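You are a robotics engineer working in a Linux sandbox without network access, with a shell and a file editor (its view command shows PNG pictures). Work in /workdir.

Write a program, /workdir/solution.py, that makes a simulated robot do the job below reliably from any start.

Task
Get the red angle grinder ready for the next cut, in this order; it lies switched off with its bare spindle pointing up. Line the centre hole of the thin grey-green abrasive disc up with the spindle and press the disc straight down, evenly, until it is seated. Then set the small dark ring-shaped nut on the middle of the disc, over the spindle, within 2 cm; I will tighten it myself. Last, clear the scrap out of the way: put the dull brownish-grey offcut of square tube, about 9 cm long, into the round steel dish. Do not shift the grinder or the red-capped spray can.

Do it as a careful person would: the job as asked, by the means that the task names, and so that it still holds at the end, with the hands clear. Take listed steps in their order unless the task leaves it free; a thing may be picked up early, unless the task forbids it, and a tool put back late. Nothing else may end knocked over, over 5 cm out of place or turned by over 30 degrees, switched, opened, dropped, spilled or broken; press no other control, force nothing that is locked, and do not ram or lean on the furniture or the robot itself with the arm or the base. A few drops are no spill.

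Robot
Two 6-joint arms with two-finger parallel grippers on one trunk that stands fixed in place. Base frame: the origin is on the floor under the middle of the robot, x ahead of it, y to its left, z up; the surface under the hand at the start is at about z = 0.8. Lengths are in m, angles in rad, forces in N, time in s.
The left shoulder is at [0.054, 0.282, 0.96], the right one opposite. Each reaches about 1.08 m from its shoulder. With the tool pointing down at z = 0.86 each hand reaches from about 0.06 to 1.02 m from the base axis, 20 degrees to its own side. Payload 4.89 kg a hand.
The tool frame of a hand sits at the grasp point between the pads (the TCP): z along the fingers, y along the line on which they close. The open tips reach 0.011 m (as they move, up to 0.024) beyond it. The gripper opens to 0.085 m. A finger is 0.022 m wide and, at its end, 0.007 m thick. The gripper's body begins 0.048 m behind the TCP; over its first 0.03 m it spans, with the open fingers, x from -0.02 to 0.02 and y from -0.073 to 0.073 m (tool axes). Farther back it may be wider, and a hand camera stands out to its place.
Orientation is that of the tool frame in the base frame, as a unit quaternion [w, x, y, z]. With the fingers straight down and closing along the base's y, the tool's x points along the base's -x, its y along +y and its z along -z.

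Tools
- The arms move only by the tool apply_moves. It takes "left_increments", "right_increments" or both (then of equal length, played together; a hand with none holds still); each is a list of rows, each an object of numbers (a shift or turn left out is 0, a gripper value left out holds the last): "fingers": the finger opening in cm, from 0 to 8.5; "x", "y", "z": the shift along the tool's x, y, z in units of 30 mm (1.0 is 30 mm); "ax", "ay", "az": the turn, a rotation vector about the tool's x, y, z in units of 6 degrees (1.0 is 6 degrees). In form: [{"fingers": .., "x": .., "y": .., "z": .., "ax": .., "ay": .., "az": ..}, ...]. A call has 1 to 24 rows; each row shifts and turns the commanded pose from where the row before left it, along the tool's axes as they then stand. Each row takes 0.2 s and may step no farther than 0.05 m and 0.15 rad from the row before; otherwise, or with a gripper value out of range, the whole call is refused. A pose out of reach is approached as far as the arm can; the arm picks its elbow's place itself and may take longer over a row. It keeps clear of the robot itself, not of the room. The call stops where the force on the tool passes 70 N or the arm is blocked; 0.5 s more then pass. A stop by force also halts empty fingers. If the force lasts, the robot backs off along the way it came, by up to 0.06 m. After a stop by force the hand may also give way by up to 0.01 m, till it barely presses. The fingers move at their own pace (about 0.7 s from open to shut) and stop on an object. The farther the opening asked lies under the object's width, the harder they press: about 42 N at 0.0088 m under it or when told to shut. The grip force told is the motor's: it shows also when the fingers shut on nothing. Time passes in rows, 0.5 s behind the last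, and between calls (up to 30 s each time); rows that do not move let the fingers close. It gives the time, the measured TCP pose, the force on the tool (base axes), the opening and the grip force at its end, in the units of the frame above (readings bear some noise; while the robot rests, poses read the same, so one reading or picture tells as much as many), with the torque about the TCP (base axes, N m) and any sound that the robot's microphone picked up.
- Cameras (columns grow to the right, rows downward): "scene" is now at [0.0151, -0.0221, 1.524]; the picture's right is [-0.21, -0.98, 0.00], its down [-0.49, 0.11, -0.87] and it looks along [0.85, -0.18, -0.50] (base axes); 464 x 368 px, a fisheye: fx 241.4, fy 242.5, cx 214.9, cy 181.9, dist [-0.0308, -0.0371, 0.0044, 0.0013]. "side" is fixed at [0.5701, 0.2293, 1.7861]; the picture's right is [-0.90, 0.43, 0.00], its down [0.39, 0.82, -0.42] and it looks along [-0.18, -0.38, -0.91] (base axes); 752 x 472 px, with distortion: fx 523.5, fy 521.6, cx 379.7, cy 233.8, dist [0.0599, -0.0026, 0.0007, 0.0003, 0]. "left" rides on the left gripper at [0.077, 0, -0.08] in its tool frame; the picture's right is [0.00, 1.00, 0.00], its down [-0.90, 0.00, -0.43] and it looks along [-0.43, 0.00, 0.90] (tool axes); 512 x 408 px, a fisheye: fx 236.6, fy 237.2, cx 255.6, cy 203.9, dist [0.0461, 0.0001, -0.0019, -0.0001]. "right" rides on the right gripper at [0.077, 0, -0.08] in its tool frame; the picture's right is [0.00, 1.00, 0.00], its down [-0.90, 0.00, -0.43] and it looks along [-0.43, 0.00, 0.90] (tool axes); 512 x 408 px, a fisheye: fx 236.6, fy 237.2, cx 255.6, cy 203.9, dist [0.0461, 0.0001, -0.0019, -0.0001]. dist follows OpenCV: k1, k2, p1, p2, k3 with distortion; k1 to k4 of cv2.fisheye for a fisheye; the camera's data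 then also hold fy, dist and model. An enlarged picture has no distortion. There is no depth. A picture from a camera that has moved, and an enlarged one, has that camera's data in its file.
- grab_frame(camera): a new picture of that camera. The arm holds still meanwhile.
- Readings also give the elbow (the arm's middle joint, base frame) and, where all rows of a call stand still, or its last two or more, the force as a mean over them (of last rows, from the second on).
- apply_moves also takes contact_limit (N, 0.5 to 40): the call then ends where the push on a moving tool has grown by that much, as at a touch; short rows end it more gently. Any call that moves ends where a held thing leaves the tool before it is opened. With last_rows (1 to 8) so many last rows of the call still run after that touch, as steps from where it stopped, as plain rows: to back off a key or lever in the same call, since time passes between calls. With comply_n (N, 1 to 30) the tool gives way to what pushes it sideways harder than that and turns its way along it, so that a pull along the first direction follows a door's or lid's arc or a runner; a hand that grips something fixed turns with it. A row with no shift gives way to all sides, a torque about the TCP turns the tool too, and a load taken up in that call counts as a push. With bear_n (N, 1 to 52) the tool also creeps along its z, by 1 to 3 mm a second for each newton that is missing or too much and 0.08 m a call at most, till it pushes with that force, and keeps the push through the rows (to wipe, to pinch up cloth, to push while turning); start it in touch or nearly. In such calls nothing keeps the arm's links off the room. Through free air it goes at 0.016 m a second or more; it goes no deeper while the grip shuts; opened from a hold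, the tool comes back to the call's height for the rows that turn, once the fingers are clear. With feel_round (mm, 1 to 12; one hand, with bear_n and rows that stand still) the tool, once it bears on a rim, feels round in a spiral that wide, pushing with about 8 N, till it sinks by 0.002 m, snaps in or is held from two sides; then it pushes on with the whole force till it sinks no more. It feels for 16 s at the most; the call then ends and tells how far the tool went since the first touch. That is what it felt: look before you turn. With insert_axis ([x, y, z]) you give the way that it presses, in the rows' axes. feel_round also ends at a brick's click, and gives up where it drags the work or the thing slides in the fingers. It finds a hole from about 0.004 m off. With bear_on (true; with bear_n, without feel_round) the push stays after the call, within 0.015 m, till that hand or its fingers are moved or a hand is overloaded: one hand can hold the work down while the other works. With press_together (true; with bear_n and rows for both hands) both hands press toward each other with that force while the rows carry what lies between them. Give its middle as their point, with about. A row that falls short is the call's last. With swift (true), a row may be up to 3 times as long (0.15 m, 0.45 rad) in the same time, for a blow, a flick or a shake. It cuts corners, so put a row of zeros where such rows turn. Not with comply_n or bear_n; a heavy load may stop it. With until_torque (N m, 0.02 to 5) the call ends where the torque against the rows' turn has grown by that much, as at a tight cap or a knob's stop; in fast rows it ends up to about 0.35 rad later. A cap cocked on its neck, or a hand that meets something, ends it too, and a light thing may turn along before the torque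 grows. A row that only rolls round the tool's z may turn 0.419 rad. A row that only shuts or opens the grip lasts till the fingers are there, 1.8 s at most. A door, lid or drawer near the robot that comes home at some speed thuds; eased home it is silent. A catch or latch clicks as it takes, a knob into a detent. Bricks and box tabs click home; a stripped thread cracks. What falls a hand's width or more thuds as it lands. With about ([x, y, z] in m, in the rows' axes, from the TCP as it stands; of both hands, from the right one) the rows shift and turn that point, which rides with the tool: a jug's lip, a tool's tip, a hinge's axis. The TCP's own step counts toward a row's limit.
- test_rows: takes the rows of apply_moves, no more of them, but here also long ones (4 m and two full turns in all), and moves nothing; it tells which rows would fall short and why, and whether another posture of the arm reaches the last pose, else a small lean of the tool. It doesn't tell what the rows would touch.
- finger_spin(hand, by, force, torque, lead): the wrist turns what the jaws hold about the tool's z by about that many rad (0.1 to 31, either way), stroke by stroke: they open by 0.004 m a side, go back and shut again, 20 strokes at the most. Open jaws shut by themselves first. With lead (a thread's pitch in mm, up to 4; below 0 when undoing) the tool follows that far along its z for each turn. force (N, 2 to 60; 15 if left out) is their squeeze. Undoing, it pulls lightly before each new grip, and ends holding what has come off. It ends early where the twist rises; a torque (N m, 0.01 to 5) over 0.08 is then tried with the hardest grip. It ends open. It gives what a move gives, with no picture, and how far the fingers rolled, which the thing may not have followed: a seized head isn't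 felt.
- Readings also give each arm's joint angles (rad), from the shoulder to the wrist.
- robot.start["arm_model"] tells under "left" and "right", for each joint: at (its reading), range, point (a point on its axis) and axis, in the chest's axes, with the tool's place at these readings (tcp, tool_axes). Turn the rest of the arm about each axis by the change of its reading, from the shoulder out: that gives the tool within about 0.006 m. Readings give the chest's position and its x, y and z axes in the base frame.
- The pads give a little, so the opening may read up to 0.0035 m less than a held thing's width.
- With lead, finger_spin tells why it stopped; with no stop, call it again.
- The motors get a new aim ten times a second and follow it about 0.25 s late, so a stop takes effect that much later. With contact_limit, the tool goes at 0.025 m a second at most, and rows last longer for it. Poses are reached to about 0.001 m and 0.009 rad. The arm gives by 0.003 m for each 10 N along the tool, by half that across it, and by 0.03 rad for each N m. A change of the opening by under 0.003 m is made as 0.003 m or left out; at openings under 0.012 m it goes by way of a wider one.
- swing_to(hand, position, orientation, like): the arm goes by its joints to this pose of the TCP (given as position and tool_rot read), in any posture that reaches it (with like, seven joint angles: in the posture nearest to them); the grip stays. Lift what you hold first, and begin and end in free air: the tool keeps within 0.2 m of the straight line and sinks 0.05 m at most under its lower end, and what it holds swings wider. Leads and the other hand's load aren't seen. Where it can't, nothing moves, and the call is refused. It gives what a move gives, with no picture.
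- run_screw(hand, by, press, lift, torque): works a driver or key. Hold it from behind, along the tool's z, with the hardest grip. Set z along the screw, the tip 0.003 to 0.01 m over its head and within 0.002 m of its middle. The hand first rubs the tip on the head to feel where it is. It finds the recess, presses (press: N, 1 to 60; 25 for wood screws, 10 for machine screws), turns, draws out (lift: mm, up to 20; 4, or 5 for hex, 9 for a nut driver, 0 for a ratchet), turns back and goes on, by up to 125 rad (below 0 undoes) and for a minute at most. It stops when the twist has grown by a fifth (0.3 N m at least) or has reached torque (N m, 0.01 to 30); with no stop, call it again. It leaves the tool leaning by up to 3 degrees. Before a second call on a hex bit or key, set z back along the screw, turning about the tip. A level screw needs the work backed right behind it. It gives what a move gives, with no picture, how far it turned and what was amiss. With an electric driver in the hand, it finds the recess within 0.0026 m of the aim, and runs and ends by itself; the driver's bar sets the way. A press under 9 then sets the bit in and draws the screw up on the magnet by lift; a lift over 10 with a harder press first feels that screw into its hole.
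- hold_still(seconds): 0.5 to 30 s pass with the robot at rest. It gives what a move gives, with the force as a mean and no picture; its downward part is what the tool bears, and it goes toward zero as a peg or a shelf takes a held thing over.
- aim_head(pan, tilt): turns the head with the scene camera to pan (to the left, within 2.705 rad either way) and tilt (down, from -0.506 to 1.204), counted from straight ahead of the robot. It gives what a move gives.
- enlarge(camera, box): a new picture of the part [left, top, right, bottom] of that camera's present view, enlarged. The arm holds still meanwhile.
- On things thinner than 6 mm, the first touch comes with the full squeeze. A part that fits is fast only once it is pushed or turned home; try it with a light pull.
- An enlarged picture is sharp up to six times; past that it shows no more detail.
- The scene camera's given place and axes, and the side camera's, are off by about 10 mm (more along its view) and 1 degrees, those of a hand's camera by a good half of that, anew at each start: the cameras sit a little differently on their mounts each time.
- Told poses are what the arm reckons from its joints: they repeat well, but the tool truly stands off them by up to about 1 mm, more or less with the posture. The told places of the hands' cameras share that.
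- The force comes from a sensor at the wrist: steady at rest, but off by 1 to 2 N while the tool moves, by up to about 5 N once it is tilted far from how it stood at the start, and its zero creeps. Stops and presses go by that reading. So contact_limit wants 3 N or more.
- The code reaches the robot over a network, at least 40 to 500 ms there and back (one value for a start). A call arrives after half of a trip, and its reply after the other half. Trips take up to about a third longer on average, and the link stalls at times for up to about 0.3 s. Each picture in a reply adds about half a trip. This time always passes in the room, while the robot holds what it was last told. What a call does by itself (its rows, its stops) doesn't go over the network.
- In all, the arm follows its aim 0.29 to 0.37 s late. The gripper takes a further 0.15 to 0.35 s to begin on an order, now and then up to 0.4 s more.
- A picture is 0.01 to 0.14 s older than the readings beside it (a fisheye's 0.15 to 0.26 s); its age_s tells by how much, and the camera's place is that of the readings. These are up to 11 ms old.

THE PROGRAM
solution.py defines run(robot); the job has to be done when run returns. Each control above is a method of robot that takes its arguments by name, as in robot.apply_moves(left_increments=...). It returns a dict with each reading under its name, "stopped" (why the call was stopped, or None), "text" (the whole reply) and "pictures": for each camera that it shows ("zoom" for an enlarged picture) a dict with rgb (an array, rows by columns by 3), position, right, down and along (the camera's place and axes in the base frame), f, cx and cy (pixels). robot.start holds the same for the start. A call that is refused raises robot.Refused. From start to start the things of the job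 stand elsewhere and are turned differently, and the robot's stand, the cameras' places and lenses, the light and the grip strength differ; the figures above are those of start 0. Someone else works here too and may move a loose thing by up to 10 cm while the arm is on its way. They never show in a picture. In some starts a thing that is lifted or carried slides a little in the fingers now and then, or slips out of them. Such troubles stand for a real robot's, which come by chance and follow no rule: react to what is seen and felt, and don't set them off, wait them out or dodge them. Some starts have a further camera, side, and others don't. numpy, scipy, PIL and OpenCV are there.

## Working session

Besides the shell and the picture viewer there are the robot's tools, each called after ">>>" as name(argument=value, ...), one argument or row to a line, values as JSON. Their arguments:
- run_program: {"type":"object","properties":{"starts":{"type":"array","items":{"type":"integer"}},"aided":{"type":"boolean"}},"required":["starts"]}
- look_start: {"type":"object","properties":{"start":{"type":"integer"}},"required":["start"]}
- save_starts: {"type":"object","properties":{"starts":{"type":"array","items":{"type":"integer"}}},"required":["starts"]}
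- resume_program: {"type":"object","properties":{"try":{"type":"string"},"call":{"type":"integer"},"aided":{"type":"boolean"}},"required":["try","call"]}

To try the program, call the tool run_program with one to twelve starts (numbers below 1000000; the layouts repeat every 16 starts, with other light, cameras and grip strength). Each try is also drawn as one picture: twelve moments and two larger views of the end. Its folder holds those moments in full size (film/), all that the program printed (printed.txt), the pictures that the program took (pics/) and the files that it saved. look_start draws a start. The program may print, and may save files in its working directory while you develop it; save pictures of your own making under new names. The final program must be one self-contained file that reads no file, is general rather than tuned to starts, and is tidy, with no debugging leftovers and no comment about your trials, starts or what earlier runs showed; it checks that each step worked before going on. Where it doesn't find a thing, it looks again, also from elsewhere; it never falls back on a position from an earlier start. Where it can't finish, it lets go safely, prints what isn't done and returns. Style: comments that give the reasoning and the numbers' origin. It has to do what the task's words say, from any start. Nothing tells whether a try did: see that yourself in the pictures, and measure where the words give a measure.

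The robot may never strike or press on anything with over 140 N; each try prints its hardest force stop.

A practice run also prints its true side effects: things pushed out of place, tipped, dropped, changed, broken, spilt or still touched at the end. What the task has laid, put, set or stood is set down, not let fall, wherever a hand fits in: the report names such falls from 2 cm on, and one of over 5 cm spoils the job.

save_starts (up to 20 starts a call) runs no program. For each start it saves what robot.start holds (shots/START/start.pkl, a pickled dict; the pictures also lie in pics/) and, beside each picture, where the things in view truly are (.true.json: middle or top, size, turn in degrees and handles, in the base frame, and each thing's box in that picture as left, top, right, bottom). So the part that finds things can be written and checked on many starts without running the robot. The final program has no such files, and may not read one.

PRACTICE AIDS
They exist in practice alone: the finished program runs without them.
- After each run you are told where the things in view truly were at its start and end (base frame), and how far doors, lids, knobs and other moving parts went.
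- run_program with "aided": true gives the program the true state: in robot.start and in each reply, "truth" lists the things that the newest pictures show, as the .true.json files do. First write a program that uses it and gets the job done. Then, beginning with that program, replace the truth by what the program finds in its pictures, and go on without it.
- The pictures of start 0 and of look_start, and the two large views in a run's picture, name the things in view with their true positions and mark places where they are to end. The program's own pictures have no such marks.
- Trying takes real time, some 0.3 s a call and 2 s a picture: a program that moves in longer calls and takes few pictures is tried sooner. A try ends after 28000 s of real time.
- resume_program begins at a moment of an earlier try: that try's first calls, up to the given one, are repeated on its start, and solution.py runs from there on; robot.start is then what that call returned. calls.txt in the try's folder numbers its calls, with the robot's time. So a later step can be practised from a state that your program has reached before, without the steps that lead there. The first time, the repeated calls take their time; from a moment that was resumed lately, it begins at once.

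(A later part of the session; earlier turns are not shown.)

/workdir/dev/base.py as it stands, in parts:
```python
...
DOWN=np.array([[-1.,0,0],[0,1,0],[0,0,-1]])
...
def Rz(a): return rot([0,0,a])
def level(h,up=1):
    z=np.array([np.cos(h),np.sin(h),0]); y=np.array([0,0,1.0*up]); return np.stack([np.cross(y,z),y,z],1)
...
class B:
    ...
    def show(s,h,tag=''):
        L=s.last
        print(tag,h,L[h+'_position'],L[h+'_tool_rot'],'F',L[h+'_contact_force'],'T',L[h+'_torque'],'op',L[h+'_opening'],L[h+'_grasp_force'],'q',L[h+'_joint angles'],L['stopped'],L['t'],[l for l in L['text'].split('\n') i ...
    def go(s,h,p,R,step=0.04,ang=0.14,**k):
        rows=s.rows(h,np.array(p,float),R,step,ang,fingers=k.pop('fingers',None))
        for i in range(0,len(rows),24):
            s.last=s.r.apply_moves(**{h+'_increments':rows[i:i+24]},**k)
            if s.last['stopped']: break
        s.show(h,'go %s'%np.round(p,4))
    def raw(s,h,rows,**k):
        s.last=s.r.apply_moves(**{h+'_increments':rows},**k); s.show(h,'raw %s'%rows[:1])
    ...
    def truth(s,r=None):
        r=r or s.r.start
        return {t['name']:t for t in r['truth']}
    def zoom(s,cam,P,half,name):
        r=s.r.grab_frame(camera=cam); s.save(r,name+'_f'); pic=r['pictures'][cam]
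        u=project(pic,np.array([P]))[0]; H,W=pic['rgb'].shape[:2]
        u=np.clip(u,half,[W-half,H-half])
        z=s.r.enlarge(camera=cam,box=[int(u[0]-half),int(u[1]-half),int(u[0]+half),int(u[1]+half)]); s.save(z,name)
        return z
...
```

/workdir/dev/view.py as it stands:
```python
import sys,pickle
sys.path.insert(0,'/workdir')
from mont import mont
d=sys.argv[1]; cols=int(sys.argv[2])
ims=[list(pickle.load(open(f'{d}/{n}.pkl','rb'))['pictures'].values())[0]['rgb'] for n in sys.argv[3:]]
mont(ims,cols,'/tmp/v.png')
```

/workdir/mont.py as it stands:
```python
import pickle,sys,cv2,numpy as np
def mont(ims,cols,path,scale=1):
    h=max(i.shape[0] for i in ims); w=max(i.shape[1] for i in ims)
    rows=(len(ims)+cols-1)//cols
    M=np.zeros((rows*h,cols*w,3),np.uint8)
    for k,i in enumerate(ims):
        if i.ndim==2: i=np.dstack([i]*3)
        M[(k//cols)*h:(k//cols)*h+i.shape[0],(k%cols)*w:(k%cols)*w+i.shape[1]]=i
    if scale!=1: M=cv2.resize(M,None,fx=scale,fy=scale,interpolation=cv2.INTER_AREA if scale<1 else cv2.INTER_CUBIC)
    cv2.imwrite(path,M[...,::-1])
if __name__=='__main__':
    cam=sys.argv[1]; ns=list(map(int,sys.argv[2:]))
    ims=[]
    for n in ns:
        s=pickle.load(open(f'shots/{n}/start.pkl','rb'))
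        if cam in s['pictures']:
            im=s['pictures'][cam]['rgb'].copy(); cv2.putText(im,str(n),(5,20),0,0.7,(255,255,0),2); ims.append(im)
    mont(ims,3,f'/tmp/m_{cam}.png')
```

>>> resume_program(
  try="006_start0",
  call=97,
  aided=true,
)

```text
start 0: the program ran to its end; ended at 121 s after 22 calls; force stops 0; side effects: none; picture: runs/007_start0/film.png
truly, at the start (base frame, m): grinder spindle middle [0.492, 0.175, 0.875], turned to -0.0 degrees (shut 0.0, open 360.0); knurled flange nut middle [0.55, 0.04, 0.804], turned 90.0 degrees; spare abrasive disc middle [0.67, -0.1, 1.0], turned 90.0 degrees; dull tube offcut middle [0.4, -0.014, 0.81], turned 90.0 degrees; steel parts dish middle [0.371, -0.288, 0.821], turned -87.0 degrees; lid middle [0.67, -0.1, 0.973], turned 90.0 degrees; marked wedge middle [0.665, 0.319, 0.838], turned 152.0 degrees; spindle lock button middle [0.524, 0.173, 0.842], slid to -0.0 (shut 0.0, open 0.004); welded chair frame middle [0.726, 0.276, 0.813], turned 138.0 degrees; tape measure middle [0.521, -0.218, 0.818], turned 113.0 degrees; spray can middle [0.67, -0.1, 0.889], turned 90.0 degrees; tape hook middle [0.568, -0.244, 0.818], slid to -0.0 (shut 0.0, open 1.0); grinder switch middle [0.394, 0.213, 0.83], slid to 0.0 (shut 0.0, open 0.013); angle grinder middle [0.371, 0.181, 0.834], turned -3.0 degrees; earth clamp middle [0.727, -0.385, 0.909], turned 96.0 degrees; earth clamp lever middle [0.733, -0.433, 0.926], turned to -0.3 degrees (shut -4.0, open 36.0)
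truly, at the end (base frame, m): grinder spindle middle [0.489, 0.174, 0.875], turned to 2.1 degrees (shut 0.0, open 360.0); knurled flange nut middle [0.489, 0.174, 0.891], turned 77.0 degrees; spare abrasive disc middle [0.489, 0.174, 0.877], turned 143.0 degrees; dull tube offcut middle [0.4, -0.014, 0.81], turned 90.0 degrees; steel parts dish middle [0.371, -0.288, 0.821], turned -87.0 degrees; spindle lock button middle [0.521, 0.173, 0.842], slid to -0.0 (shut 0.0, open 0.004); angle grinder middle [0.367, 0.18, 0.834], turned -2.0 degrees; grinder switch middle [0.39, 0.213, 0.832], slid to 0.0 (shut 0.0, open 0.013); wrist strap middle [0.494, -0.106, 0.803]; spray can middle [0.67, -0.1, 0.889], turned 90.0 degrees; lid middle [0.67, -0.1, 0.973], turned 90.0 degrees; marked wedge middle [0.665, 0.319, 0.838], turned 152.0 degrees; tape measure middle [0.521, -0.218, 0.818], turned 113.0 degrees; mains switch middle [0.272, 0.04, 0.655], turned to 90.0 degrees (shut 0.0, open 90.0); welded chair frame middle [0.726, 0.276, 0.813], turned 138.0 degrees; grinder plug middle [0.27, -0.07, 0.655], turned -90.0 degrees
truly, parts that move: grinder spindle turns from 0 (shut) to 360 (open) degrees: -0 at the start, -0.3 to 2.1 on the way, 2.1 at the end; spindle lock button slides from 0 (shut) to 4 (open) mm: -0 at the start, -0 to -0 on the way, -0 at the end; tape hook slides from 0 (shut) to 1000 (open) mm: -0 at the start, -0 to -0 on the way, -0 at the end; grinder switch slides from 0 (shut) to 13 (open) mm: 0 at the start, 0 to 0 on the way, 0 at the end; earth clamp lever turns from -4 (shut) to 36 (open) degrees: -0.3 at the start, -0.3 to -0.3 on the way, -0.3 at the end; mains switch turns from 0 (shut) to 90 (open) degrees: 90 at the start, 90 to 90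 on the way, 90 at the end
go [0.4822 0.1752 0.9155] left [0.4821, 0.1757, 0.9158] [0.002, 0.0, 1.0, 0.003] F [-0.3, 0.1, 0.0] T [-0.01, -0.03, -0.01] op 0.0313 20.3 q [0.25, 0.112, 0.0, 2.07, 2.183, 1.578, 0.25] None 97.2 []
   TRUE {'name': 'grinder spindle', 'centre': [0.492, 0.175, 0.875], 'axis': [0.0, 0.02, 1.0]}
   TRUE {'name': 'knurled flange nut', 'centre': [0.492, 0.175, 0.894], 'yaw': 79.0, 'tilt': 0, 'foot_top_z': [0.89, 0.898]}
raw [{'z': 0.03333333333333333}] left [0.482, 0.1757, 0.9125] [0.002, 0.0, 1.0, 0.003] F [-0.4, 0.1, 1.0] T [-0.03, -0.01, 0.01] op 0.0313 20.2 q [0.25, 0.117, 0.0, 2.073, 2.192, 1.576, 0.25] stopped in row 5 (left hand): the force on the tool changed by as much as was asked; the commanded pose now lies on the row's line, as far along as the tool got 99.4 ["stopped in row 5 (left hand): the force on the tool changed by as much as was asked; the commanded pose now lies on the row's line, as far along as the tool got"]
   TRUE {'name': 'grinder spindle', 'centre': [0.492, 0.175, 0.875], 'axis': [0.0, 0.0, 1.0]}
   TRUE {'name': 'knurled flange nut', 'centre': [0.492, 0.175, 0.891], 'yaw': 79.0, 'tilt': 0, 'foot_top_z': [0.887, 0.895]}
raw [{}] left [0.4778, 0.1753, 0.9115] [0.006, 0.009, 1.0, 0.006] F [-0.8, 0.3, 1.7] T [-0.08, -0.11, -0.01] op 0.0313 20.4 q [0.257, 0.11, 0.0, 2.087, 2.206, 1.585, 0.241] None 117.3 ['the left tool went since the first touch: [-0.0041, -0.0005, -0.0009]']
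   TRUE {'name': 'grinder spindle', 'centre': [0.489, 0.174, 0.875], 'axis': [0.0, -0.02, 1.0]}
   TRUE {'name': 'knurled flange nut', 'centre': [0.489, 0.175, 0.891], 'yaw': 77.0, 'tilt': 1, 'foot_top_z': [0.887, 0.895]}
raw [{'fingers': 4.4}] left [0.4776, 0.1741, 0.9112] [0.006, 0.009, 1.0, 0.006] F [-0.5, -0.1, 0.2] T [0.02, -0.09, 0.01] op 0.0443 0.0 q [0.26, 0.112, 0.0, 2.086, 2.206, 1.585, 0.243] None 119.3 []
raw [{'z': -0.3}] left [0.4774, 0.1742, 0.9468] [0.006, 0.0, 1.0, 0.006] F [0.2, 0.0, -0.1] T [-0.01, 0.03, -0.01] op 0.0443 0.0 q [0.26, 0.059, 0.0, 2.037, 2.103, 1.585, 0.26] None 120.8 []
   TRUE {'name': 'grinder spindle', 'centre': [0.489, 0.174, 0.875], 'axis': [0.0, -0.03, 1.0]}
   TRUE {'name': 'knurled flange nut', 'centre': [0.489, 0.174, 0.891], 'yaw': 77.0, 'tilt': 2, 'foot_top_z': [0.887, 0.895]}
```

```bash
cd /workdir/dev; cat ../runs/007_start0/printed.txt | grep -v 'spare' | cut -c1-600; python3 view.py ../runs/007_start0 4 n2 n2s n3 n3s n4 n4s n5 n5s
```

```text
go [0.4822 0.1752 0.9155] left [0.4821, 0.1757, 0.9158] [0.002, 0.0, 1.0, 0.003] F [-0.3, 0.1, 0.0] T [-0.01, -0.03, -0.01] op 0.0313 20.3 q [0.25, 0.112, 0.0, 2.07, 2.183, 1.578, 0.25] None 97.2 []
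   TRUE {'name': 'grinder spindle', 'centre': [0.492, 0.175, 0.875], 'axis': [0.0, 0.02, 1.0]}
   TRUE {'name': 'knurled flange nut', 'centre': [0.492, 0.175, 0.894], 'yaw': 79.0, 'tilt': 0, 'foot_top_z': [0.89, 0.898]}
raw [{'z': 0.03333333333333333}] left [0.482, 0.1757, 0.9125] [0.002, 0.0, 1.0, 0.003] F [-0.4, 0.1, 1.0] T [-0.03, -0.01, 0.01] op 0.0313 20.2 q [0.25, 0.117, 0.0, 2.073, 2.192, 1.576, 0.25] stopped in row 5 (left hand): the force on the tool changed by as much as was asked; the commanded pose now lies on the row's line, as far along as the tool got 99.4 ["stopped in row 5 (left hand): the force on the tool changed by as much as was asked; the commanded pose now lies on the row's line, as far along as the tool got"]
   TRUE {'name': 'grinder spindle', 'centre': [0.492, 0.175, 0.875], 'axis': [0.0, 0.0, 1.0]}
   TRUE {'name': 'knurled flange nut', 'centre': [0.492, 0.175, 0.891], 'yaw': 79.0, 'tilt': 0, 'foot_top_z': [0.887, 0.895]}
raw [{}] left [0.4778, 0.1753, 0.9115] [0.006, 0.009, 1.0, 0.006] F [-0.8, 0.3, 1.7] T [-0.08, -0.11, -0.01] op 0.0313 20.4 q [0.257, 0.11, 0.0, 2.087, 2.206, 1.585, 0.241] None 117.3 ['the left tool went since the first touch: [-0.0041, -0.0005, -0.0009]']
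   TRUE {'name': 'grinder spindle', 'centre': [0.489, 0.174, 0.875], 'axis': [0.0, -0.02, 1.0]}
   TRUE {'name': 'knurled flange nut', 'centre': [0.489, 0.175, 0.891], 'yaw': 77.0, 'tilt': 1, 'foot_top_z': [0.887, 0.895]}
raw [{'fingers': 4.4}] left [0.4776, 0.1741, 0.9112] [0.006, 0.009, 1.0, 0.006] F [-0.5, -0.1, 0.2] T [0.02, -0.09, 0.01] op 0.0443 0.0 q [0.26, 0.112, 0.0, 2.086, 2.206, 1.585, 0.243] None 119.3 []
raw [{'z': -0.3}] left [0.4774, 0.1742, 0.9468] [0.006, 0.0, 1.0, 0.006] F [0.2, 0.0, -0.1] T [-0.01, 0.03, -0.01] op 0.0443 0.0 q [0.26, 0.059, 0.0, 2.037, 2.103, 1.585, 0.26] None 120.8 []
   TRUE {'name': 'grinder spindle', 'centre': [0.489, 0.174, 0.875], 'axis': [0.0, -0.03, 1.0]}
   TRUE {'name': 'knurled flange nut', 'centre': [0.489, 0.174, 0.891], 'yaw': 77.0, 'tilt': 2, 'foot_top_z': [0.887, 0.895]}
```

View /tmp/v.png

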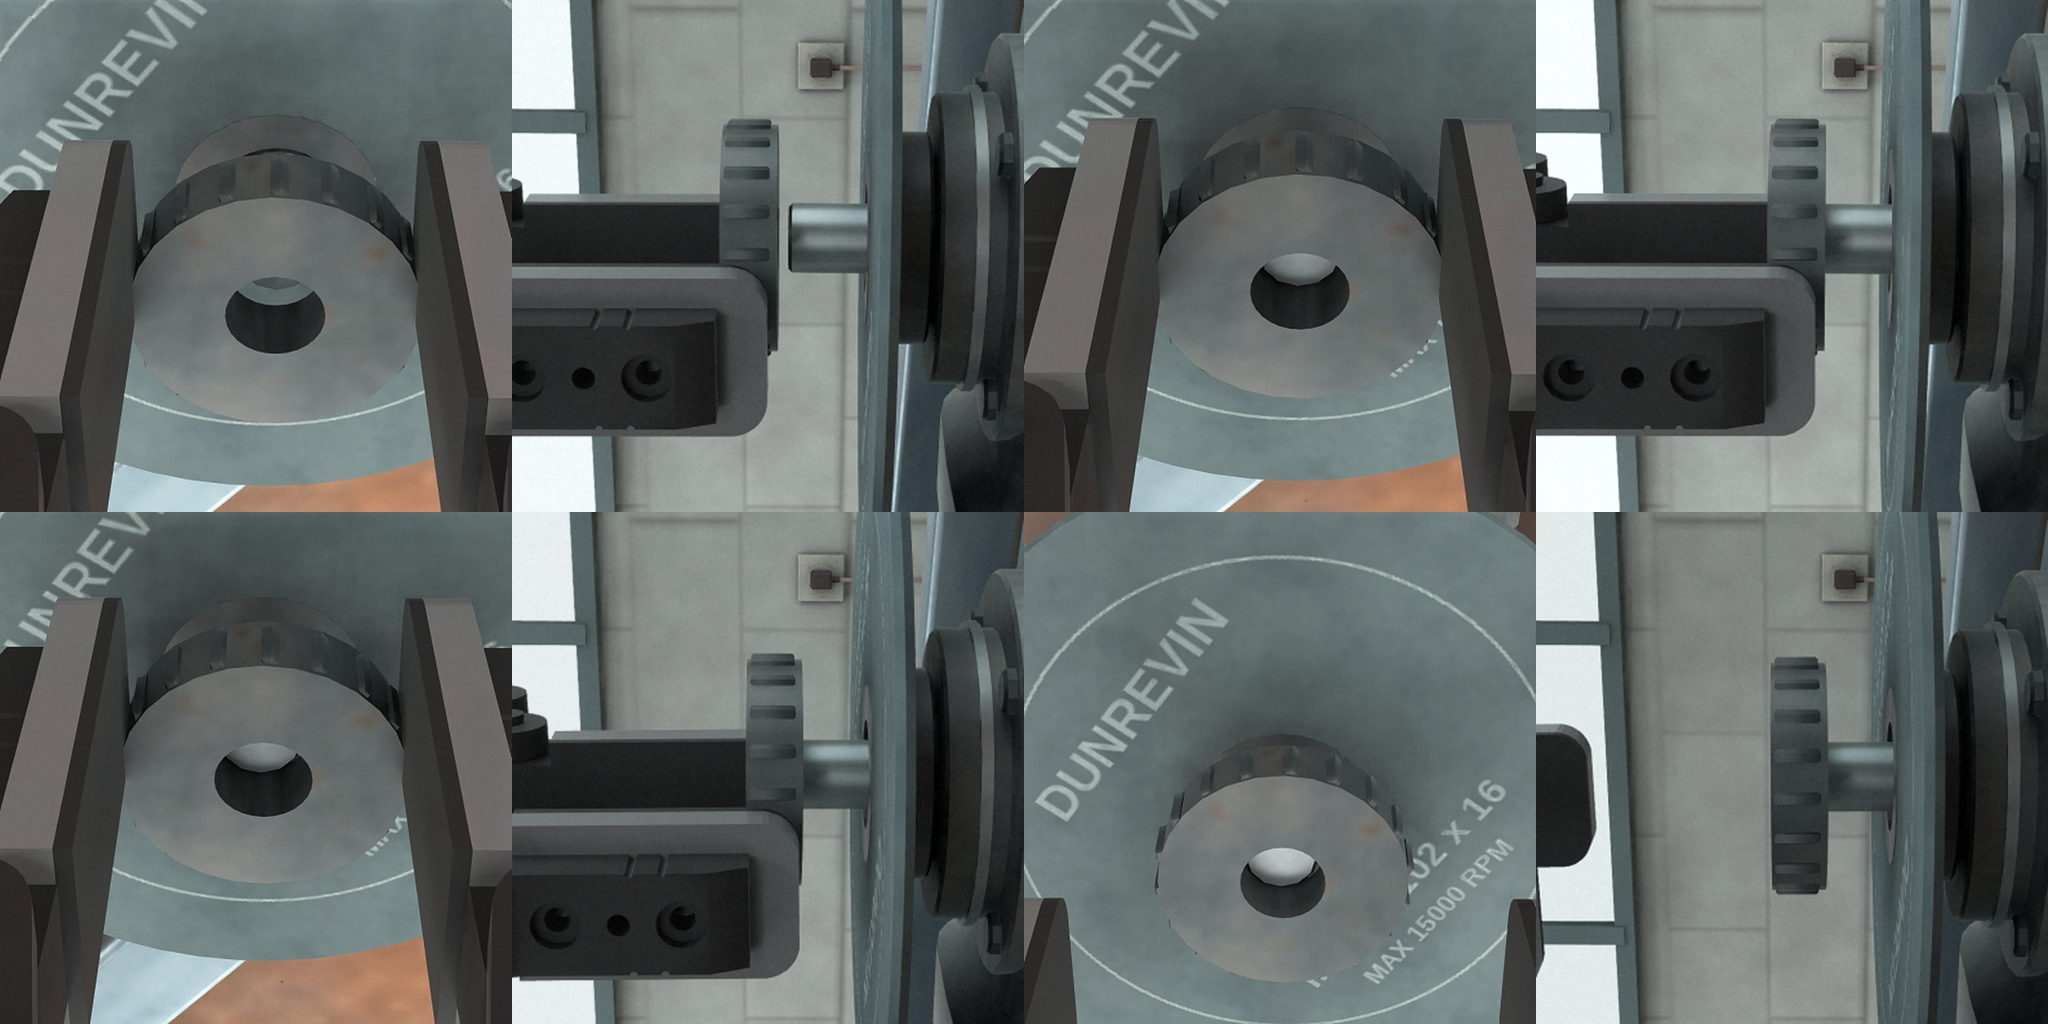

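```bash
cd /workdir/dev && sed -n 96,110p ../runs/007_start0/calls.txt; cat > e6.py <<'E'
def tr(b,r,names=('grinder spindle','knurled flange nut')):
    T=b.truth(r)
    for n in names:
        if n in T: print('   TRUE',{k:v for k,v in T[n].items() if k in('name','centre','tilt','yaw','foot_top_z','axis','now')})
def run(robot):
    b=B(robot); sp=np.array([0.492,0.1748,0.875])
    b.last=robot.hold_still(seconds=0.5)
    b.raw('left',[{}]*8,bear_n=8)
    z=b.zoom('right',sp+[0,0,0.015],40,'a');tr(b,z)
    b.raw('left',[{}]*8,bear_n=16)
    z=b.zoom('right',sp+[0,0,0.015],40,'b');tr(b,z)
    b.raw('left',[{}]*8,bear_n=3)
    b.raw('left',[{'az':1.0}]*15,about=[-0.0098,0,0],bear_n=3)
    z=b.zoom('right',sp+[0,0,0.015],40,'c');tr(b,z)
    b.raw('left',[{'az':1.0}]*12,about=[-0.0098,0,0],bear_n=3)
    z=b.zoom('right',sp+[0,0,0.015],40,'d');tr(b,z)
E
cat base.py e6.py > ../solution.py
```

```text
96 95.0 s grab_frame
97 95.2 s enlarge
98 96.3 s hold_still
99 97.2 s apply_moves
100 97.3 s grab_frame
101 97.5 s enlarge
102 97.6 s grab_frame
103 97.8 s enlarge
104 99.4 s apply_moves
105 99.5 s grab_frame
106 99.7 s enlarge
107 99.8 s grab_frame
108 100.0 s enlarge
109 117.3 s apply_moves
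110 117.5 s grab_frame
```

>>> resume_program(
  try="007_start0",
  call=104,
  aided=true,
)

```text
start 0: the program ran to its end; ended at 116 s after 14 calls; force stops 0; side effects: disc nut is still touched; picture: runs/008_start0/film.png
truly, at the start (base frame, m): grinder spindle middle [0.492, 0.175, 0.875], turned to -0.0 degrees (shut 0.0, open 360.0); knurled flange nut middle [0.55, 0.04, 0.804], turned 90.0 degrees; spare abrasive disc middle [0.67, -0.1, 1.0], turned 90.0 degrees; dull tube offcut middle [0.4, -0.014, 0.81], turned 90.0 degrees; steel parts dish middle [0.371, -0.288, 0.821], turned -87.0 degrees; lid middle [0.67, -0.1, 0.973], turned 90.0 degrees; marked wedge middle [0.665, 0.319, 0.838], turned 152.0 degrees; spindle lock button middle [0.524, 0.173, 0.842], slid to -0.0 (shut 0.0, open 0.004); welded chair frame middle [0.726, 0.276, 0.813], turned 138.0 degrees; tape measure middle [0.521, -0.218, 0.818], turned 113.0 degrees; spray can middle [0.67, -0.1, 0.889], turned 90.0 degrees; tape hook middle [0.568, -0.244, 0.818], slid to -0.0 (shut 0.0, open 1.0); grinder switch middle [0.394, 0.213, 0.83], slid to 0.0 (shut 0.0, open 0.013); angle grinder middle [0.371, 0.181, 0.834], turned -3.0 degrees; earth clamp middle [0.727, -0.385, 0.909], turned 96.0 degrees; earth clamp lever middle [0.733, -0.433, 0.926], turned to -0.3 degrees (shut -4.0, open 36.0)
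truly, at the end (base frame, m): grinder spindle middle [0.492, 0.175, 0.875], turned to -162.8 degrees (shut 0.0, open 360.0); knurled flange nut middle [0.492, 0.175, 0.891], turned -84.0 degrees; spare abrasive disc middle [0.492, 0.175, 0.877], turned -22.0 degrees; dull tube offcut middle [0.4, -0.014, 0.81], turned 90.0 degrees; steel parts dish middle [0.371, -0.288, 0.821], turned -87.0 degrees; spindle lock button middle [0.524, 0.173, 0.842], slid to -0.0 (shut 0.0, open 0.004); angle grinder middle [0.371, 0.181, 0.835], turned -3.0 degrees; grinder switch middle [0.394, 0.213, 0.831], slid to 0.0 (shut 0.0, open 0.013); wrist strap middle [0.494, -0.106, 0.803]; marked wedge middle [0.665, 0.319, 0.838], turned 152.0 degrees; spray can middle [0.67, -0.1, 0.889], turned 90.0 degrees; lid middle [0.67, -0.1, 0.973], turned 90.0 degrees; tape measure middle [0.521, -0.218, 0.818], turned 113.0 degrees; welded chair frame middle [0.726, 0.276, 0.813], turned 138.0 degrees; mains switch middle [0.272, 0.04, 0.655], turned to 90.0 degrees (shut 0.0, open 90.0); grinder plug middle [0.27, -0.07, 0.655], turned -90.0 degrees
truly, parts that move: grinder spindle turns from 0 (shut) to 360 (open) degrees: -0 at the start, -162.8 to -0 on the way, -162.8 at the end; spindle lock button slides from 0 (shut) to 4 (open) mm: -0 at the start, -0 to -0 on the way, -0 at the end; tape hook slides from 0 (shut) to 1000 (open) mm: -0 at the start, -0 to -0 on the way, -0 at the end; grinder switch slides from 0 (shut) to 13 (open) mm: 0 at the start, 0 to 0 on the way, 0 at the end; earth clamp lever turns from -4 (shut) to 36 (open) degrees: -0.3 at the start, -0.3 to -0.3 on the way, -0.3 at the end; mains switch turns from 0 (shut) to 90 (open) degrees: 90 at the start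, 90 to 90 on the way, 90 at the end
raw [{}] left [0.4819, 0.1755, 0.9123] [0.003, 0.0, 1.0, 0.003] F [-1.8, 0.4, 7.9] T [-0.01, 0.0, 0.01] op 0.0313 20.9 q [0.25, 0.117, 0.0, 2.073, 2.194, 1.578, 0.251] None 102.9 []
   TRUE {'name': 'grinder spindle', 'centre': [0.492, 0.175, 0.875], 'axis': [0.0, 0.0, 1.0], 'now': -0.3}
   TRUE {'name': 'knurled flange nut', 'centre': [0.492, 0.175, 0.891], 'yaw': 79.0, 'tilt': 0, 'foot_top_z': [0.887, 0.895]}
raw [{}] left [0.4823, 0.1754, 0.9092] [0.005, 0.0, 1.0, 0.003] F [-1.5, 0.8, 12.3] T [-0.15, -0.15, 0.01] op 0.0313 21.2 q [0.25, 0.122, 0.0, 2.08, 2.211, 1.578, 0.25] None 105.5 []
   TRUE {'name': 'grinder spindle', 'centre': [0.492, 0.175, 0.875], 'axis': [0.0, 0.01, 1.0], 'now': -0.6}
   TRUE {'name': 'knurled flange nut', 'centre': [0.492, 0.175, 0.891], 'yaw': 78.0, 'tilt': 0, 'foot_top_z': [0.887, 0.895]}
raw [{}] left [0.4823, 0.1756, 0.9089] [0.003, 0.0, 1.0, 0.002] F [2.2, 0.0, 2.1] T [-0.13, -0.19, 0.01] op 0.0313 20.4 q [0.25, 0.122, 0.0, 2.08, 2.21, 1.576, 0.25] None 108.1 []
raw [{'az': 1.0}] left [0.4919, 0.1855, 0.9089] [0.0, 0.706, 0.708, 0.003] F [0.3, 0.5, 4.4] T [0.0, -0.14, 0.01] op 0.0313 20.3 q [0.223, 0.131, 0.0, 2.068, 2.203, 1.574, -1.346] None 111.8 []
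   TRUE {'name': 'grinder spindle', 'centre': [0.492, 0.175, 0.875], 'axis': [0.0, 0.01, 1.0], 'now': -90.6}
   TRUE {'name': 'knurled flange nut', 'centre': [0.492, 0.175, 0.891], 'yaw': -12.0, 'tilt': 0, 'foot_top_z': [0.887, 0.895]}
raw [{'az': 1.0}] left [0.5009, 0.1786, 0.9089] [-0.001, 0.988, 0.156, 0.002] F [0.7, 0.2, 0.7] T [-0.08, -0.09, 0.02] op 0.0313 20.0 q [0.232, 0.157, 0.0, 2.039, 2.197, 1.574, -2.597] None 115.3 []
   TRUE {'name': 'grinder spindle', 'centre': [0.492, 0.175, 0.875], 'axis': [0.0, 0.0, 1.0], 'now': -162.8}
   TRUE {'name': 'knurled flange nut', 'centre': [0.492, 0.175, 0.891], 'yaw': -84.0, 'tilt': 0, 'foot_top_z': [0.887, 0.895]}
```

```bash
cd /workdir/dev; cat ../runs/008_start0/printed.txt | grep -v 'spare' | cut -c1-600; python3 view.py ../runs/008_start0 4 a b c d
```

```text
raw [{}] left [0.4819, 0.1755, 0.9123] [0.003, 0.0, 1.0, 0.003] F [-1.8, 0.4, 7.9] T [-0.01, 0.0, 0.01] op 0.0313 20.9 q [0.25, 0.117, 0.0, 2.073, 2.194, 1.578, 0.251] None 102.9 []
   TRUE {'name': 'grinder spindle', 'centre': [0.492, 0.175, 0.875], 'axis': [0.0, 0.0, 1.0], 'now': -0.3}
   TRUE {'name': 'knurled flange nut', 'centre': [0.492, 0.175, 0.891], 'yaw': 79.0, 'tilt': 0, 'foot_top_z': [0.887, 0.895]}
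raw [{}] left [0.4823, 0.1754, 0.9092] [0.005, 0.0, 1.0, 0.003] F [-1.5, 0.8, 12.3] T [-0.15, -0.15, 0.01] op 0.0313 21.2 q [0.25, 0.122, 0.0, 2.08, 2.211, 1.578, 0.25] None 105.5 []
   TRUE {'name': 'grinder spindle', 'centre': [0.492, 0.175, 0.875], 'axis': [0.0, 0.01, 1.0], 'now': -0.6}
   TRUE {'name': 'knurled flange nut', 'centre': [0.492, 0.175, 0.891], 'yaw': 78.0, 'tilt': 0, 'foot_top_z': [0.887, 0.895]}
raw [{}] left [0.4823, 0.1756, 0.9089] [0.003, 0.0, 1.0, 0.002] F [2.2, 0.0, 2.1] T [-0.13, -0.19, 0.01] op 0.0313 20.4 q [0.25, 0.122, 0.0, 2.08, 2.21, 1.576, 0.25] None 108.1 []
raw [{'az': 1.0}] left [0.4919, 0.1855, 0.9089] [0.0, 0.706, 0.708, 0.003] F [0.3, 0.5, 4.4] T [0.0, -0.14, 0.01] op 0.0313 20.3 q [0.223, 0.131, 0.0, 2.068, 2.203, 1.574, -1.346] None 111.8 []
   TRUE {'name': 'grinder spindle', 'centre': [0.492, 0.175, 0.875], 'axis': [0.0, 0.01, 1.0], 'now': -90.6}
   TRUE {'name': 'knurled flange nut', 'centre': [0.492, 0.175, 0.891], 'yaw': -12.0, 'tilt': 0, 'foot_top_z': [0.887, 0.895]}
raw [{'az': 1.0}] left [0.5009, 0.1786, 0.9089] [-0.001, 0.988, 0.156, 0.002] F [0.7, 0.2, 0.7] T [-0.08, -0.09, 0.02] op 0.0313 20.0 q [0.232, 0.157, 0.0, 2.039, 2.197, 1.574, -2.597] None 115.3 []
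   TRUE {'name': 'grinder spindle', 'centre': [0.492, 0.175, 0.875], 'axis': [0.0, 0.0, 1.0], 'now': -162.8}
   TRUE {'name': 'knurled flange nut', 'centre': [0.492, 0.175, 0.891], 'yaw': -84.0, 'tilt': 0, 'foot_top_z': [0.887, 0.895]}
```

View /tmp/v.png

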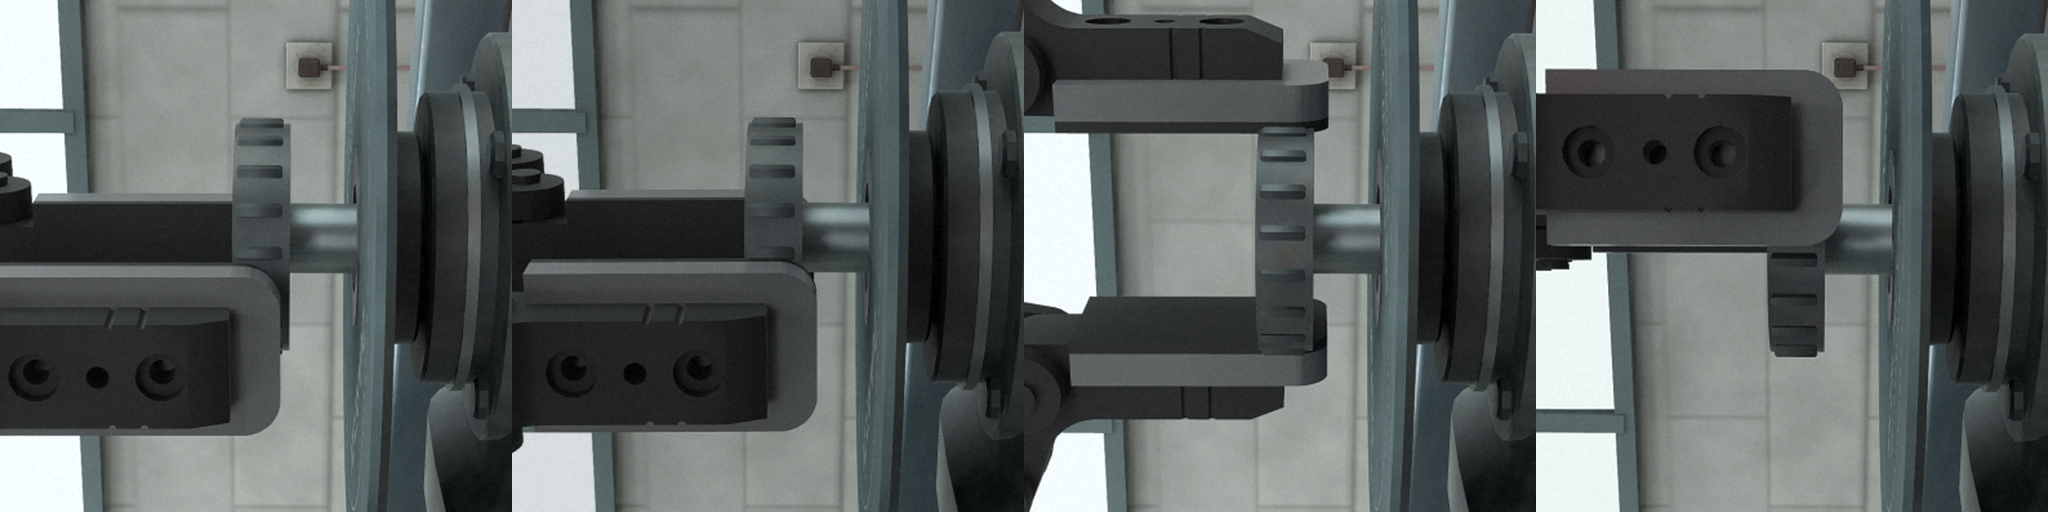

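```bash
cd /workdir/dev && cat > e7.py <<'E'
def tr(b,r,names=('grinder spindle','knurled flange nut','angle grinder')):
    T=b.truth(r)
    for n in names:
        if n in T: print('   TRUE',{k:v for k,v in T[n].items() if k in('name','centre','tilt','yaw','foot_top_z','axis','now')})
def run(robot):
    b=B(robot); sp=np.array([0.492,0.1748,0.875])
    b.last=robot.hold_still(seconds=0.5)
    b.raw('left',[{'fingers':4.4}])
    b.go('left',[0.492,0.175,0.93],DOWN)
    b.go('left',[0.492,0.175,0.93],Rz(np.radians(-5+90))@DOWN)
    b.go('left',[0.492,0.175,0.9115],Rz(np.radians(-5+90))@DOWN)
    R=level(np.radians(85),-1)
    c=np.array([0.492,0.175,0.877])
    b.go('right',c-0.11*R[:,2],R,fingers=1.4)
    b.go('right',c-0.11*R[:,2],R)
    b.go('right',c-0.064*R[:,2],R,step=0.004,contact_limit=3)
    z=b.zoom('right',sp+[0,0,0.015],45,'a');tr(b,z)
    b.raw('right',[{'fingers':0}])
    z=b.zoom('right',sp+[0,0,0.015],45,'b');tr(b,z)
    for i in range(3):
        b.last=robot.finger_spin(hand='left',by=12.0,force=10,lead=1.5); b.show('left','spin'); b.show('right')
        z=b.zoom('right',sp+[0,0,0.015],45,'c%d'%i);tr(b,z)
E
cat base.py e7.py > ../solution.py
```

```text
(no output)
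```

>>> resume_program(
  try="007_start0",
  call=104,
  aided=true,
)

```text
start 0: the program ran to its end; ended at 268 s after 22 calls; force stops 0; side effects: disc is still touched; picture: runs/009_start0/film.png
truly, at the start (base frame, m): grinder spindle middle [0.492, 0.175, 0.875], turned to -0.0 degrees (shut 0.0, open 360.0); knurled flange nut middle [0.55, 0.04, 0.804], turned 90.0 degrees; spare abrasive disc middle [0.67, -0.1, 1.0], turned 90.0 degrees; dull tube offcut middle [0.4, -0.014, 0.81], turned 90.0 degrees; steel parts dish middle [0.371, -0.288, 0.821], turned -87.0 degrees; lid middle [0.67, -0.1, 0.973], turned 90.0 degrees; marked wedge middle [0.665, 0.319, 0.838], turned 152.0 degrees; spindle lock button middle [0.524, 0.173, 0.842], slid to -0.0 (shut 0.0, open 0.004); welded chair frame middle [0.726, 0.276, 0.813], turned 138.0 degrees; tape measure middle [0.521, -0.218, 0.818], turned 113.0 degrees; spray can middle [0.67, -0.1, 0.889], turned 90.0 degrees; tape hook middle [0.568, -0.244, 0.818], slid to -0.0 (shut 0.0, open 1.0); grinder switch middle [0.394, 0.213, 0.83], slid to 0.0 (shut 0.0, open 0.013); angle grinder middle [0.371, 0.181, 0.834], turned -3.0 degrees; earth clamp middle [0.727, -0.385, 0.909], turned 96.0 degrees; earth clamp lever middle [0.733, -0.433, 0.926], turned to -0.3 degrees (shut -4.0, open 36.0)
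truly, at the end (base frame, m): grinder spindle middle [0.492, 0.176, 0.875], turned to -1946.8 degrees (shut 0.0, open 360.0); knurled flange nut middle [0.492, 0.176, 0.891], turned 169.0 degrees; spare abrasive disc middle [0.492, 0.176, 0.879], turned 140.0 degrees; dull tube offcut middle [0.4, -0.014, 0.81], turned 90.0 degrees; steel parts dish middle [0.371, -0.288, 0.821], turned -87.0 degrees; spindle lock button middle [0.524, 0.173, 0.842], slid to -0.0 (shut 0.0, open 0.004); angle grinder middle [0.371, 0.181, 0.834], turned -3.0 degrees; grinder switch middle [0.394, 0.214, 0.83], slid to 0.0 (shut 0.0, open 0.013); wrist strap middle [0.494, -0.106, 0.803]; marked wedge middle [0.665, 0.319, 0.838], turned 152.0 degrees; spray can middle [0.67, -0.1, 0.889], turned 90.0 degrees; lid middle [0.67, -0.1, 0.973], turned 90.0 degrees; welded chair frame middle [0.726, 0.276, 0.813], turned 138.0 degrees; mains switch middle [0.272, 0.04, 0.655], turned to 90.0 degrees (shut 0.0, open 90.0); tape measure middle [0.521, -0.218, 0.818], turned 113.0 degrees; grinder plug middle [0.27, -0.07, 0.655], turned -90.0 degrees
truly, parts that move: grinder spindle turns from 0 (shut) to 360 (open) degrees: -0 at the start, -1946.8 to 0.3 on the way, -1946.8 at the end; spindle lock button slides from 0 (shut) to 4 (open) mm: -0 at the start, -0 to -0 on the way, -0 at the end; tape hook slides from 0 (shut) to 1000 (open) mm: -0 at the start, -0 to -0 on the way, -0 at the end; grinder switch slides from 0 (shut) to 13 (open) mm: 0 at the start, 0 to 0 on the way, 0 at the end; earth clamp lever turns from -4 (shut) to 36 (open) degrees: -0.3 at the start, -0.3 to -0.3 on the way, -0.3 at the end; mains switch turns from 0 (shut) to 90 (open) degrees: 90 at the start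, 90 to 90 on the way, 90 at the end
 'angle grinder', 'centre': [0.371, 0.181, 0.834], 'yaw': -3.0, 'tilt': 1, 'foot_top_z': [0.799, 0.87]}
spin left [0.4917, 0.1771, 0.9124] [-0.001, 0.52, 0.854, -0.002] F [0.1, 0.1, -0.1] T [-0.02, 0.01, -0.01] op 0.0477 0.0 q [0.237, 0.134, 0.0, 2.051, 2.183, 1.567, -0.857] None 158.9 ['fingers rolled: 12.008', 'strokes: 5']
 right [0.4865, 0.1111, 0.8777] [0.709, -0.704, 0.029, -0.029] F [5.2, 2.7, 0.8] T [-0.08, 0.03, 0.7] op 0.0019 35.9 q [0.347, 0.649, 0.0, 1.89, 0.984, -0.431, 1.587] None 158.9 ['fingers rolled: 12.008', 'strokes: 5']
   TRUE {'name': 'grinder spindle', 'centre': [0.492, 0.176, 0.875], 'axis': [0.0, 0.02, 1.0], 'now': -650.2}
   TRUE {'name': 'knurled flange nut', 'centre': [0.492, 0.176, 0.891], 'yaw': 108.0, 'tilt': 1, 'foot_top_z': [0.887, 0.895]}
   TRUE {'name': 'angle grinder', 'centre': [0.371, 0.181, 0.834], 'yaw': -3.0, 'tilt': 1, 'foot_top_z': [0.799, 0.87]}
spin left [0.4918, 0.1765, 0.913] [-0.002, 0.262, 0.965, 0.003] F [-1.0, 0.3, 0.3] T [-0.04, -0.15, 0.0] op 0.0471 0.0 q [0.243, 0.136, 0.0, 2.047, 2.18, 1.576, -0.288] None 212.4 ['fingers rolled: 12.008', 'strokes: 6']
 right [0.4865, 0.1111, 0.8777] [0.709, -0.704, 0.029, -0.029] F [5.3, 2.4, 0.7] T [-0.06, 0.03, 0.7] op 0.0019 36.2 q [0.347, 0.649, 0.0, 1.89, 0.984, -0.431, 1.587] None 212.4 ['fingers rolled: 12.008', 'strokes: 6']
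   TRUE {'name': 'grinder spindle', 'centre': [0.492, 0.176, 0.875], 'axis': [0.0, 0.02, 1.0], 'now': -1298.6}
   TRUE {'name': 'knurled flange nut', 'centre': [0.492, 0.176, 0.891], 'yaw': 139.0, 'tilt': 1, 'foot_top_z': [0.887, 0.895]}
   TRUE {'name': 'angle grinder', 'centre': [0.371, 0.181, 0.834], 'yaw': -3.0, 'tilt': 1, 'foot_top_z': [0.799, 0.87]}
spin left [0.4922, 0.1765, 0.9131] [-0.002, -0.013, 1.0, 0.004] F [-0.7, -0.2, 0.5] T [0.02, -0.1, 0.01] op 0.0471 0.0 q [0.243, 0.138, 0.0, 2.046, 2.176, 1.576, 0.269] None 267.9 ['fingers rolled: 12.008', 'strokes: 6']
 right [0.4865, 0.1111, 0.8777] [0.709, -0.704, 0.029, -0.029] F [5.2, 2.6, 0.5] T [-0.05, 0.03, 0.7] op 0.0019 36.2 q [0.347, 0.649, 0.0, 1.89, 0.984, -0.431, 1.587] None 267.9 ['fingers rolled: 12.008', 'strokes: 6']
   TRUE {'name': 'grinder spindle', 'centre': [0.492, 0.176, 0.875], 'axis': [0.0, 0.02, 1.0], 'now': -1946.8}
   TRUE {'name': 'knurled flange nut', 'centre': [0.492, 0.176, 0.891], 'yaw': 169.0, 'tilt': 1, 'foot_top_z': [0.886, 0.895]}
   TRUE {'name': 'angle grinder', 'centre': [0.371, 0.181, 0.834], 'yaw': -3.0, 'tilt': 1, 'foot_top_z': [0.799, 0.87]}
```

```bash
cd /workdir/dev; cat ../runs/009_start0/printed.txt | grep -v 'spare' | cut -c1-600; python3 view.py ../runs/009_start0 3 a b c0 c1 c2 c2_f
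```

```text
raw [{'fingers': 4.4}] left [0.482, 0.1756, 0.9124] [0.002, 0.0, 1.0, 0.003] F [-0.3, 0.3, 0.5] T [-0.03, -0.04, 0.0] op 0.0443 0.2 q [0.25, 0.117, 0.0, 2.073, 2.192, 1.576, 0.25] None 102.1 []
go [0.492 0.175 0.93 ] left [0.4915, 0.1747, 0.9306] [0.0, 0.0, 1.0, -0.002] F [-0.3, -0.3, 0.1] T [0.04, -0.06, 0.0] op 0.0443 0.0 q [0.241, 0.11, 0.0, 2.026, 2.138, 1.567, 0.243] None 103.0 []
go [0.492 0.175 0.93 ] left [0.4925, 0.1754, 0.9295] [0.001, -0.675, 0.738, 0.002] F [-0.5, 0.4, -0.1] T [-0.05, -0.07, 0.0] op 0.0443 0.0 q [0.243, 0.115, 0.0, 2.023, 2.135, 1.574, 1.724] None 105.9 []
go [0.492  0.175  0.9115] left [0.4921, 0.1745, 0.9112] [0.001, -0.677, 0.736, 0.002] F [-0.8, 0.8, 0.5] T [-0.1, -0.11, 0.01] op 0.0443 0.2 q [0.246, 0.141, 0.0, 2.047, 2.187, 1.574, 1.735] None 106.8 []
go [0.4824 0.0654 0.877 ] right [0.4825, 0.0653, 0.8763] [-0.706, 0.707, -0.03, 0.03] F [5.2, 2.6, 0.5] T [-0.06, 0.02, 0.69] op 0.0149 0.0 q [0.257, 0.609, 0.0, 1.972, 1.007, -0.34, 1.569] None 108.5 []
go [0.4824 0.0654 0.877 ] right [0.4826, 0.0653, 0.8776] [-0.706, 0.707, -0.033, 0.033] F [5.0, 2.7, 0.6] T [-0.06, 0.02, 0.67] op 0.0149 0.0 q [0.258, 0.604, 0.0, 1.977, 1.007, -0.351, 1.569] None 109.4 []
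go [0.4864 0.1112 0.877 ] right [0.4865, 0.1112, 0.8778] [0.707, -0.706, 0.029, -0.029] F [5.0, 2.8, 0.8] T [-0.1, 0.01, 0.66] op 0.0149 0.1 q [0.347, 0.648, 0.0, 1.883, 0.958, -0.429, 1.569] None 112.5 []
   TRUE {'name': 'grinder spindle', 'centre': [0.492, 0.176, 0.875], 'axis': [0.0, 0.02, 1.0], 'now': -0.3}
   TRUE {'name': 'knurled flange nut', 'centre': [0.492, 0.177, 0.891], 'yaw': 79.0, 'tilt': 1, 'foot_top_z': [0.887, 0.895]}
   TRUE {'name': 'angle grinder', 'centre': [0.371, 0.181, 0.834], 'yaw': -3.0, 'tilt': 1, 'foot_top_z': [0.799, 0.87]}
raw [{'fingers': 0}] right [0.4866, 0.111, 0.8777] [0.709, -0.704, 0.029, -0.029] F [5.0, 2.7, 0.7] T [-0.07, 0.02, 0.67] op 0.0019 36.5 q [0.347, 0.648, 0.0, 1.89, 0.984, -0.431, 1.587] None 114.2 ['heard: pop']
   TRUE {'name': 'grinder spindle', 'centre': [0.492, 0.175, 0.875], 'axis': [0.0, 0.02, 1.0], 'now': 0.3}
   TRUE {'name': 'knurled flange nut', 'centre': [0.492, 0.176, 0.891], 'yaw': 79.0, 'tilt': 1, 'foot_top_z': [0.887, 0.895]}
   TRUE {'name': 'angle grinder', 'centre': [0.371, 0.181, 0.834], 'yaw': -3.0, 'tilt': 1, 'foot_top_z': [0.799, 0.87]}
spin left [0.4917, 0.1771, 0.9124] [-0.001, 0.52, 0.854, -0.002] F [0.1, 0.1, -0.1] T [-0.02, 0.01, -0.01] op 0.0477 0.0 q [0.237, 0.134, 0.0, 2.051, 2.183, 1.567, -0.857] None 158.9 ['fingers rolled: 12.008', 'strokes: 5']
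 right [0.4865, 0.1111, 0.8777] [0.709, -0.704, 0.029, -0.029] F [5.2, 2.7, 0.8] T [-0.08, 0.03, 0.7] op 0.0019 35.9 q [0.347, 0.649, 0.0, 1.89, 0.984, -0.431, 1.587] None 158.9 ['fingers rolled: 12.008', 'strokes: 5']
   TRUE {'name': 'grinder spindle', 'centre': [0.492, 0.176, 0.875], 'axis': [0.0, 0.02, 1.0], 'now': -650.2}
   TRUE {'name': 'knurled flange nut', 'centre': [0.492, 0.176, 0.891], 'yaw': 108.0, 'tilt': 1, 'foot_top_z': [0.887, 0.895]}
   TRUE {'name': 'angle grinder', 'centre': [0.371, 0.181, 0.834], 'yaw': -3.0, 'tilt': 1, 'foot_top_z': [0.799, 0.87]}
spin left [0.4918, 0.1765, 0.913] [-0.002, 0.262, 0.965, 0.003] F [-1.0, 0.3, 0.3] T [-0.04, -0.15, 0.0] op 0.0471 0.0 q [0.243, 0.136, 0.0, 2.047, 2.18, 1.576, -0.288] None 212.4 ['fingers rolled: 12.008', 'strokes: 6']
 right [0.4865, 0.1111, 0.8777] [0.709, -0.704, 0.029, -0.029] F [5.3, 2.4, 0.7] T [-0.06, 0.03, 0.7] op 0.0019 36.2 q [0.347, 0.649, 0.0, 1.89, 0.984, -0.431, 1.587] None 212.4 ['fingers rolled: 12.008', 'strokes: 6']
   TRUE {'name': 'grinder spindle', 'centre': [0.492, 0.176, 0.875], 'axis': [0.0, 0.02, 1.0], 'now': -1298.6}
   TRUE {'name': 'knurled flange nut', 'centre': [0.492, 0.176, 0.891], 'yaw': 139.0, 'tilt': 1, 'foot_top_z': [0.887, 0.895]}
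   TRUE {'name': 'angle grinder', 'centre': [0.371, 0.181, 0.834], 'yaw': -3.0, 'tilt': 1, 'foot_top_z': [0.799, 0.87]}
spin left [0.4922, 0.1765, 0.9131] [-0.002, -0.013, 1.0, 0.004] F [-0.7, -0.2, 0.5] T [0.02, -0.1, 0.01] op 0.0471 0.0 q [0.243, 0.138, 0.0, 2.046, 2.176, 1.576, 0.269] None 267.9 ['fingers rolled: 12.008', 'strokes: 6']
 right [0.4865, 0.1111, 0.8777] [0.709, -0.704, 0.029, -0.029] F [5.2, 2.6, 0.5] T [-0.05, 0.03, 0.7] op 0.0019 36.2 q [0.347, 0.649, 0.0, 1.89, 0.984, -0.431, 1.587] None 267.9 ['fingers rolled: 12.008', 'strokes: 6']
   TRUE {'name': 'grinder spindle', 'centre': [0.492, 0.176, 0.875], 'axis': [0.0, 0.02, 1.0], 'now': -1946.8}
   TRUE {'name': 'knurled flange nut', 'centre': [0.492, 0.176, 0.891], 'yaw': 169.0, 'tilt': 1, 'foot_top_z': [0.886, 0.895]}
   TRUE {'name': 'angle grinder', 'centre': [0.371, 0.181, 0.834], 'yaw': -3.0, 'tilt': 1, 'foot_top_z': [0.799, 0.87]}
```

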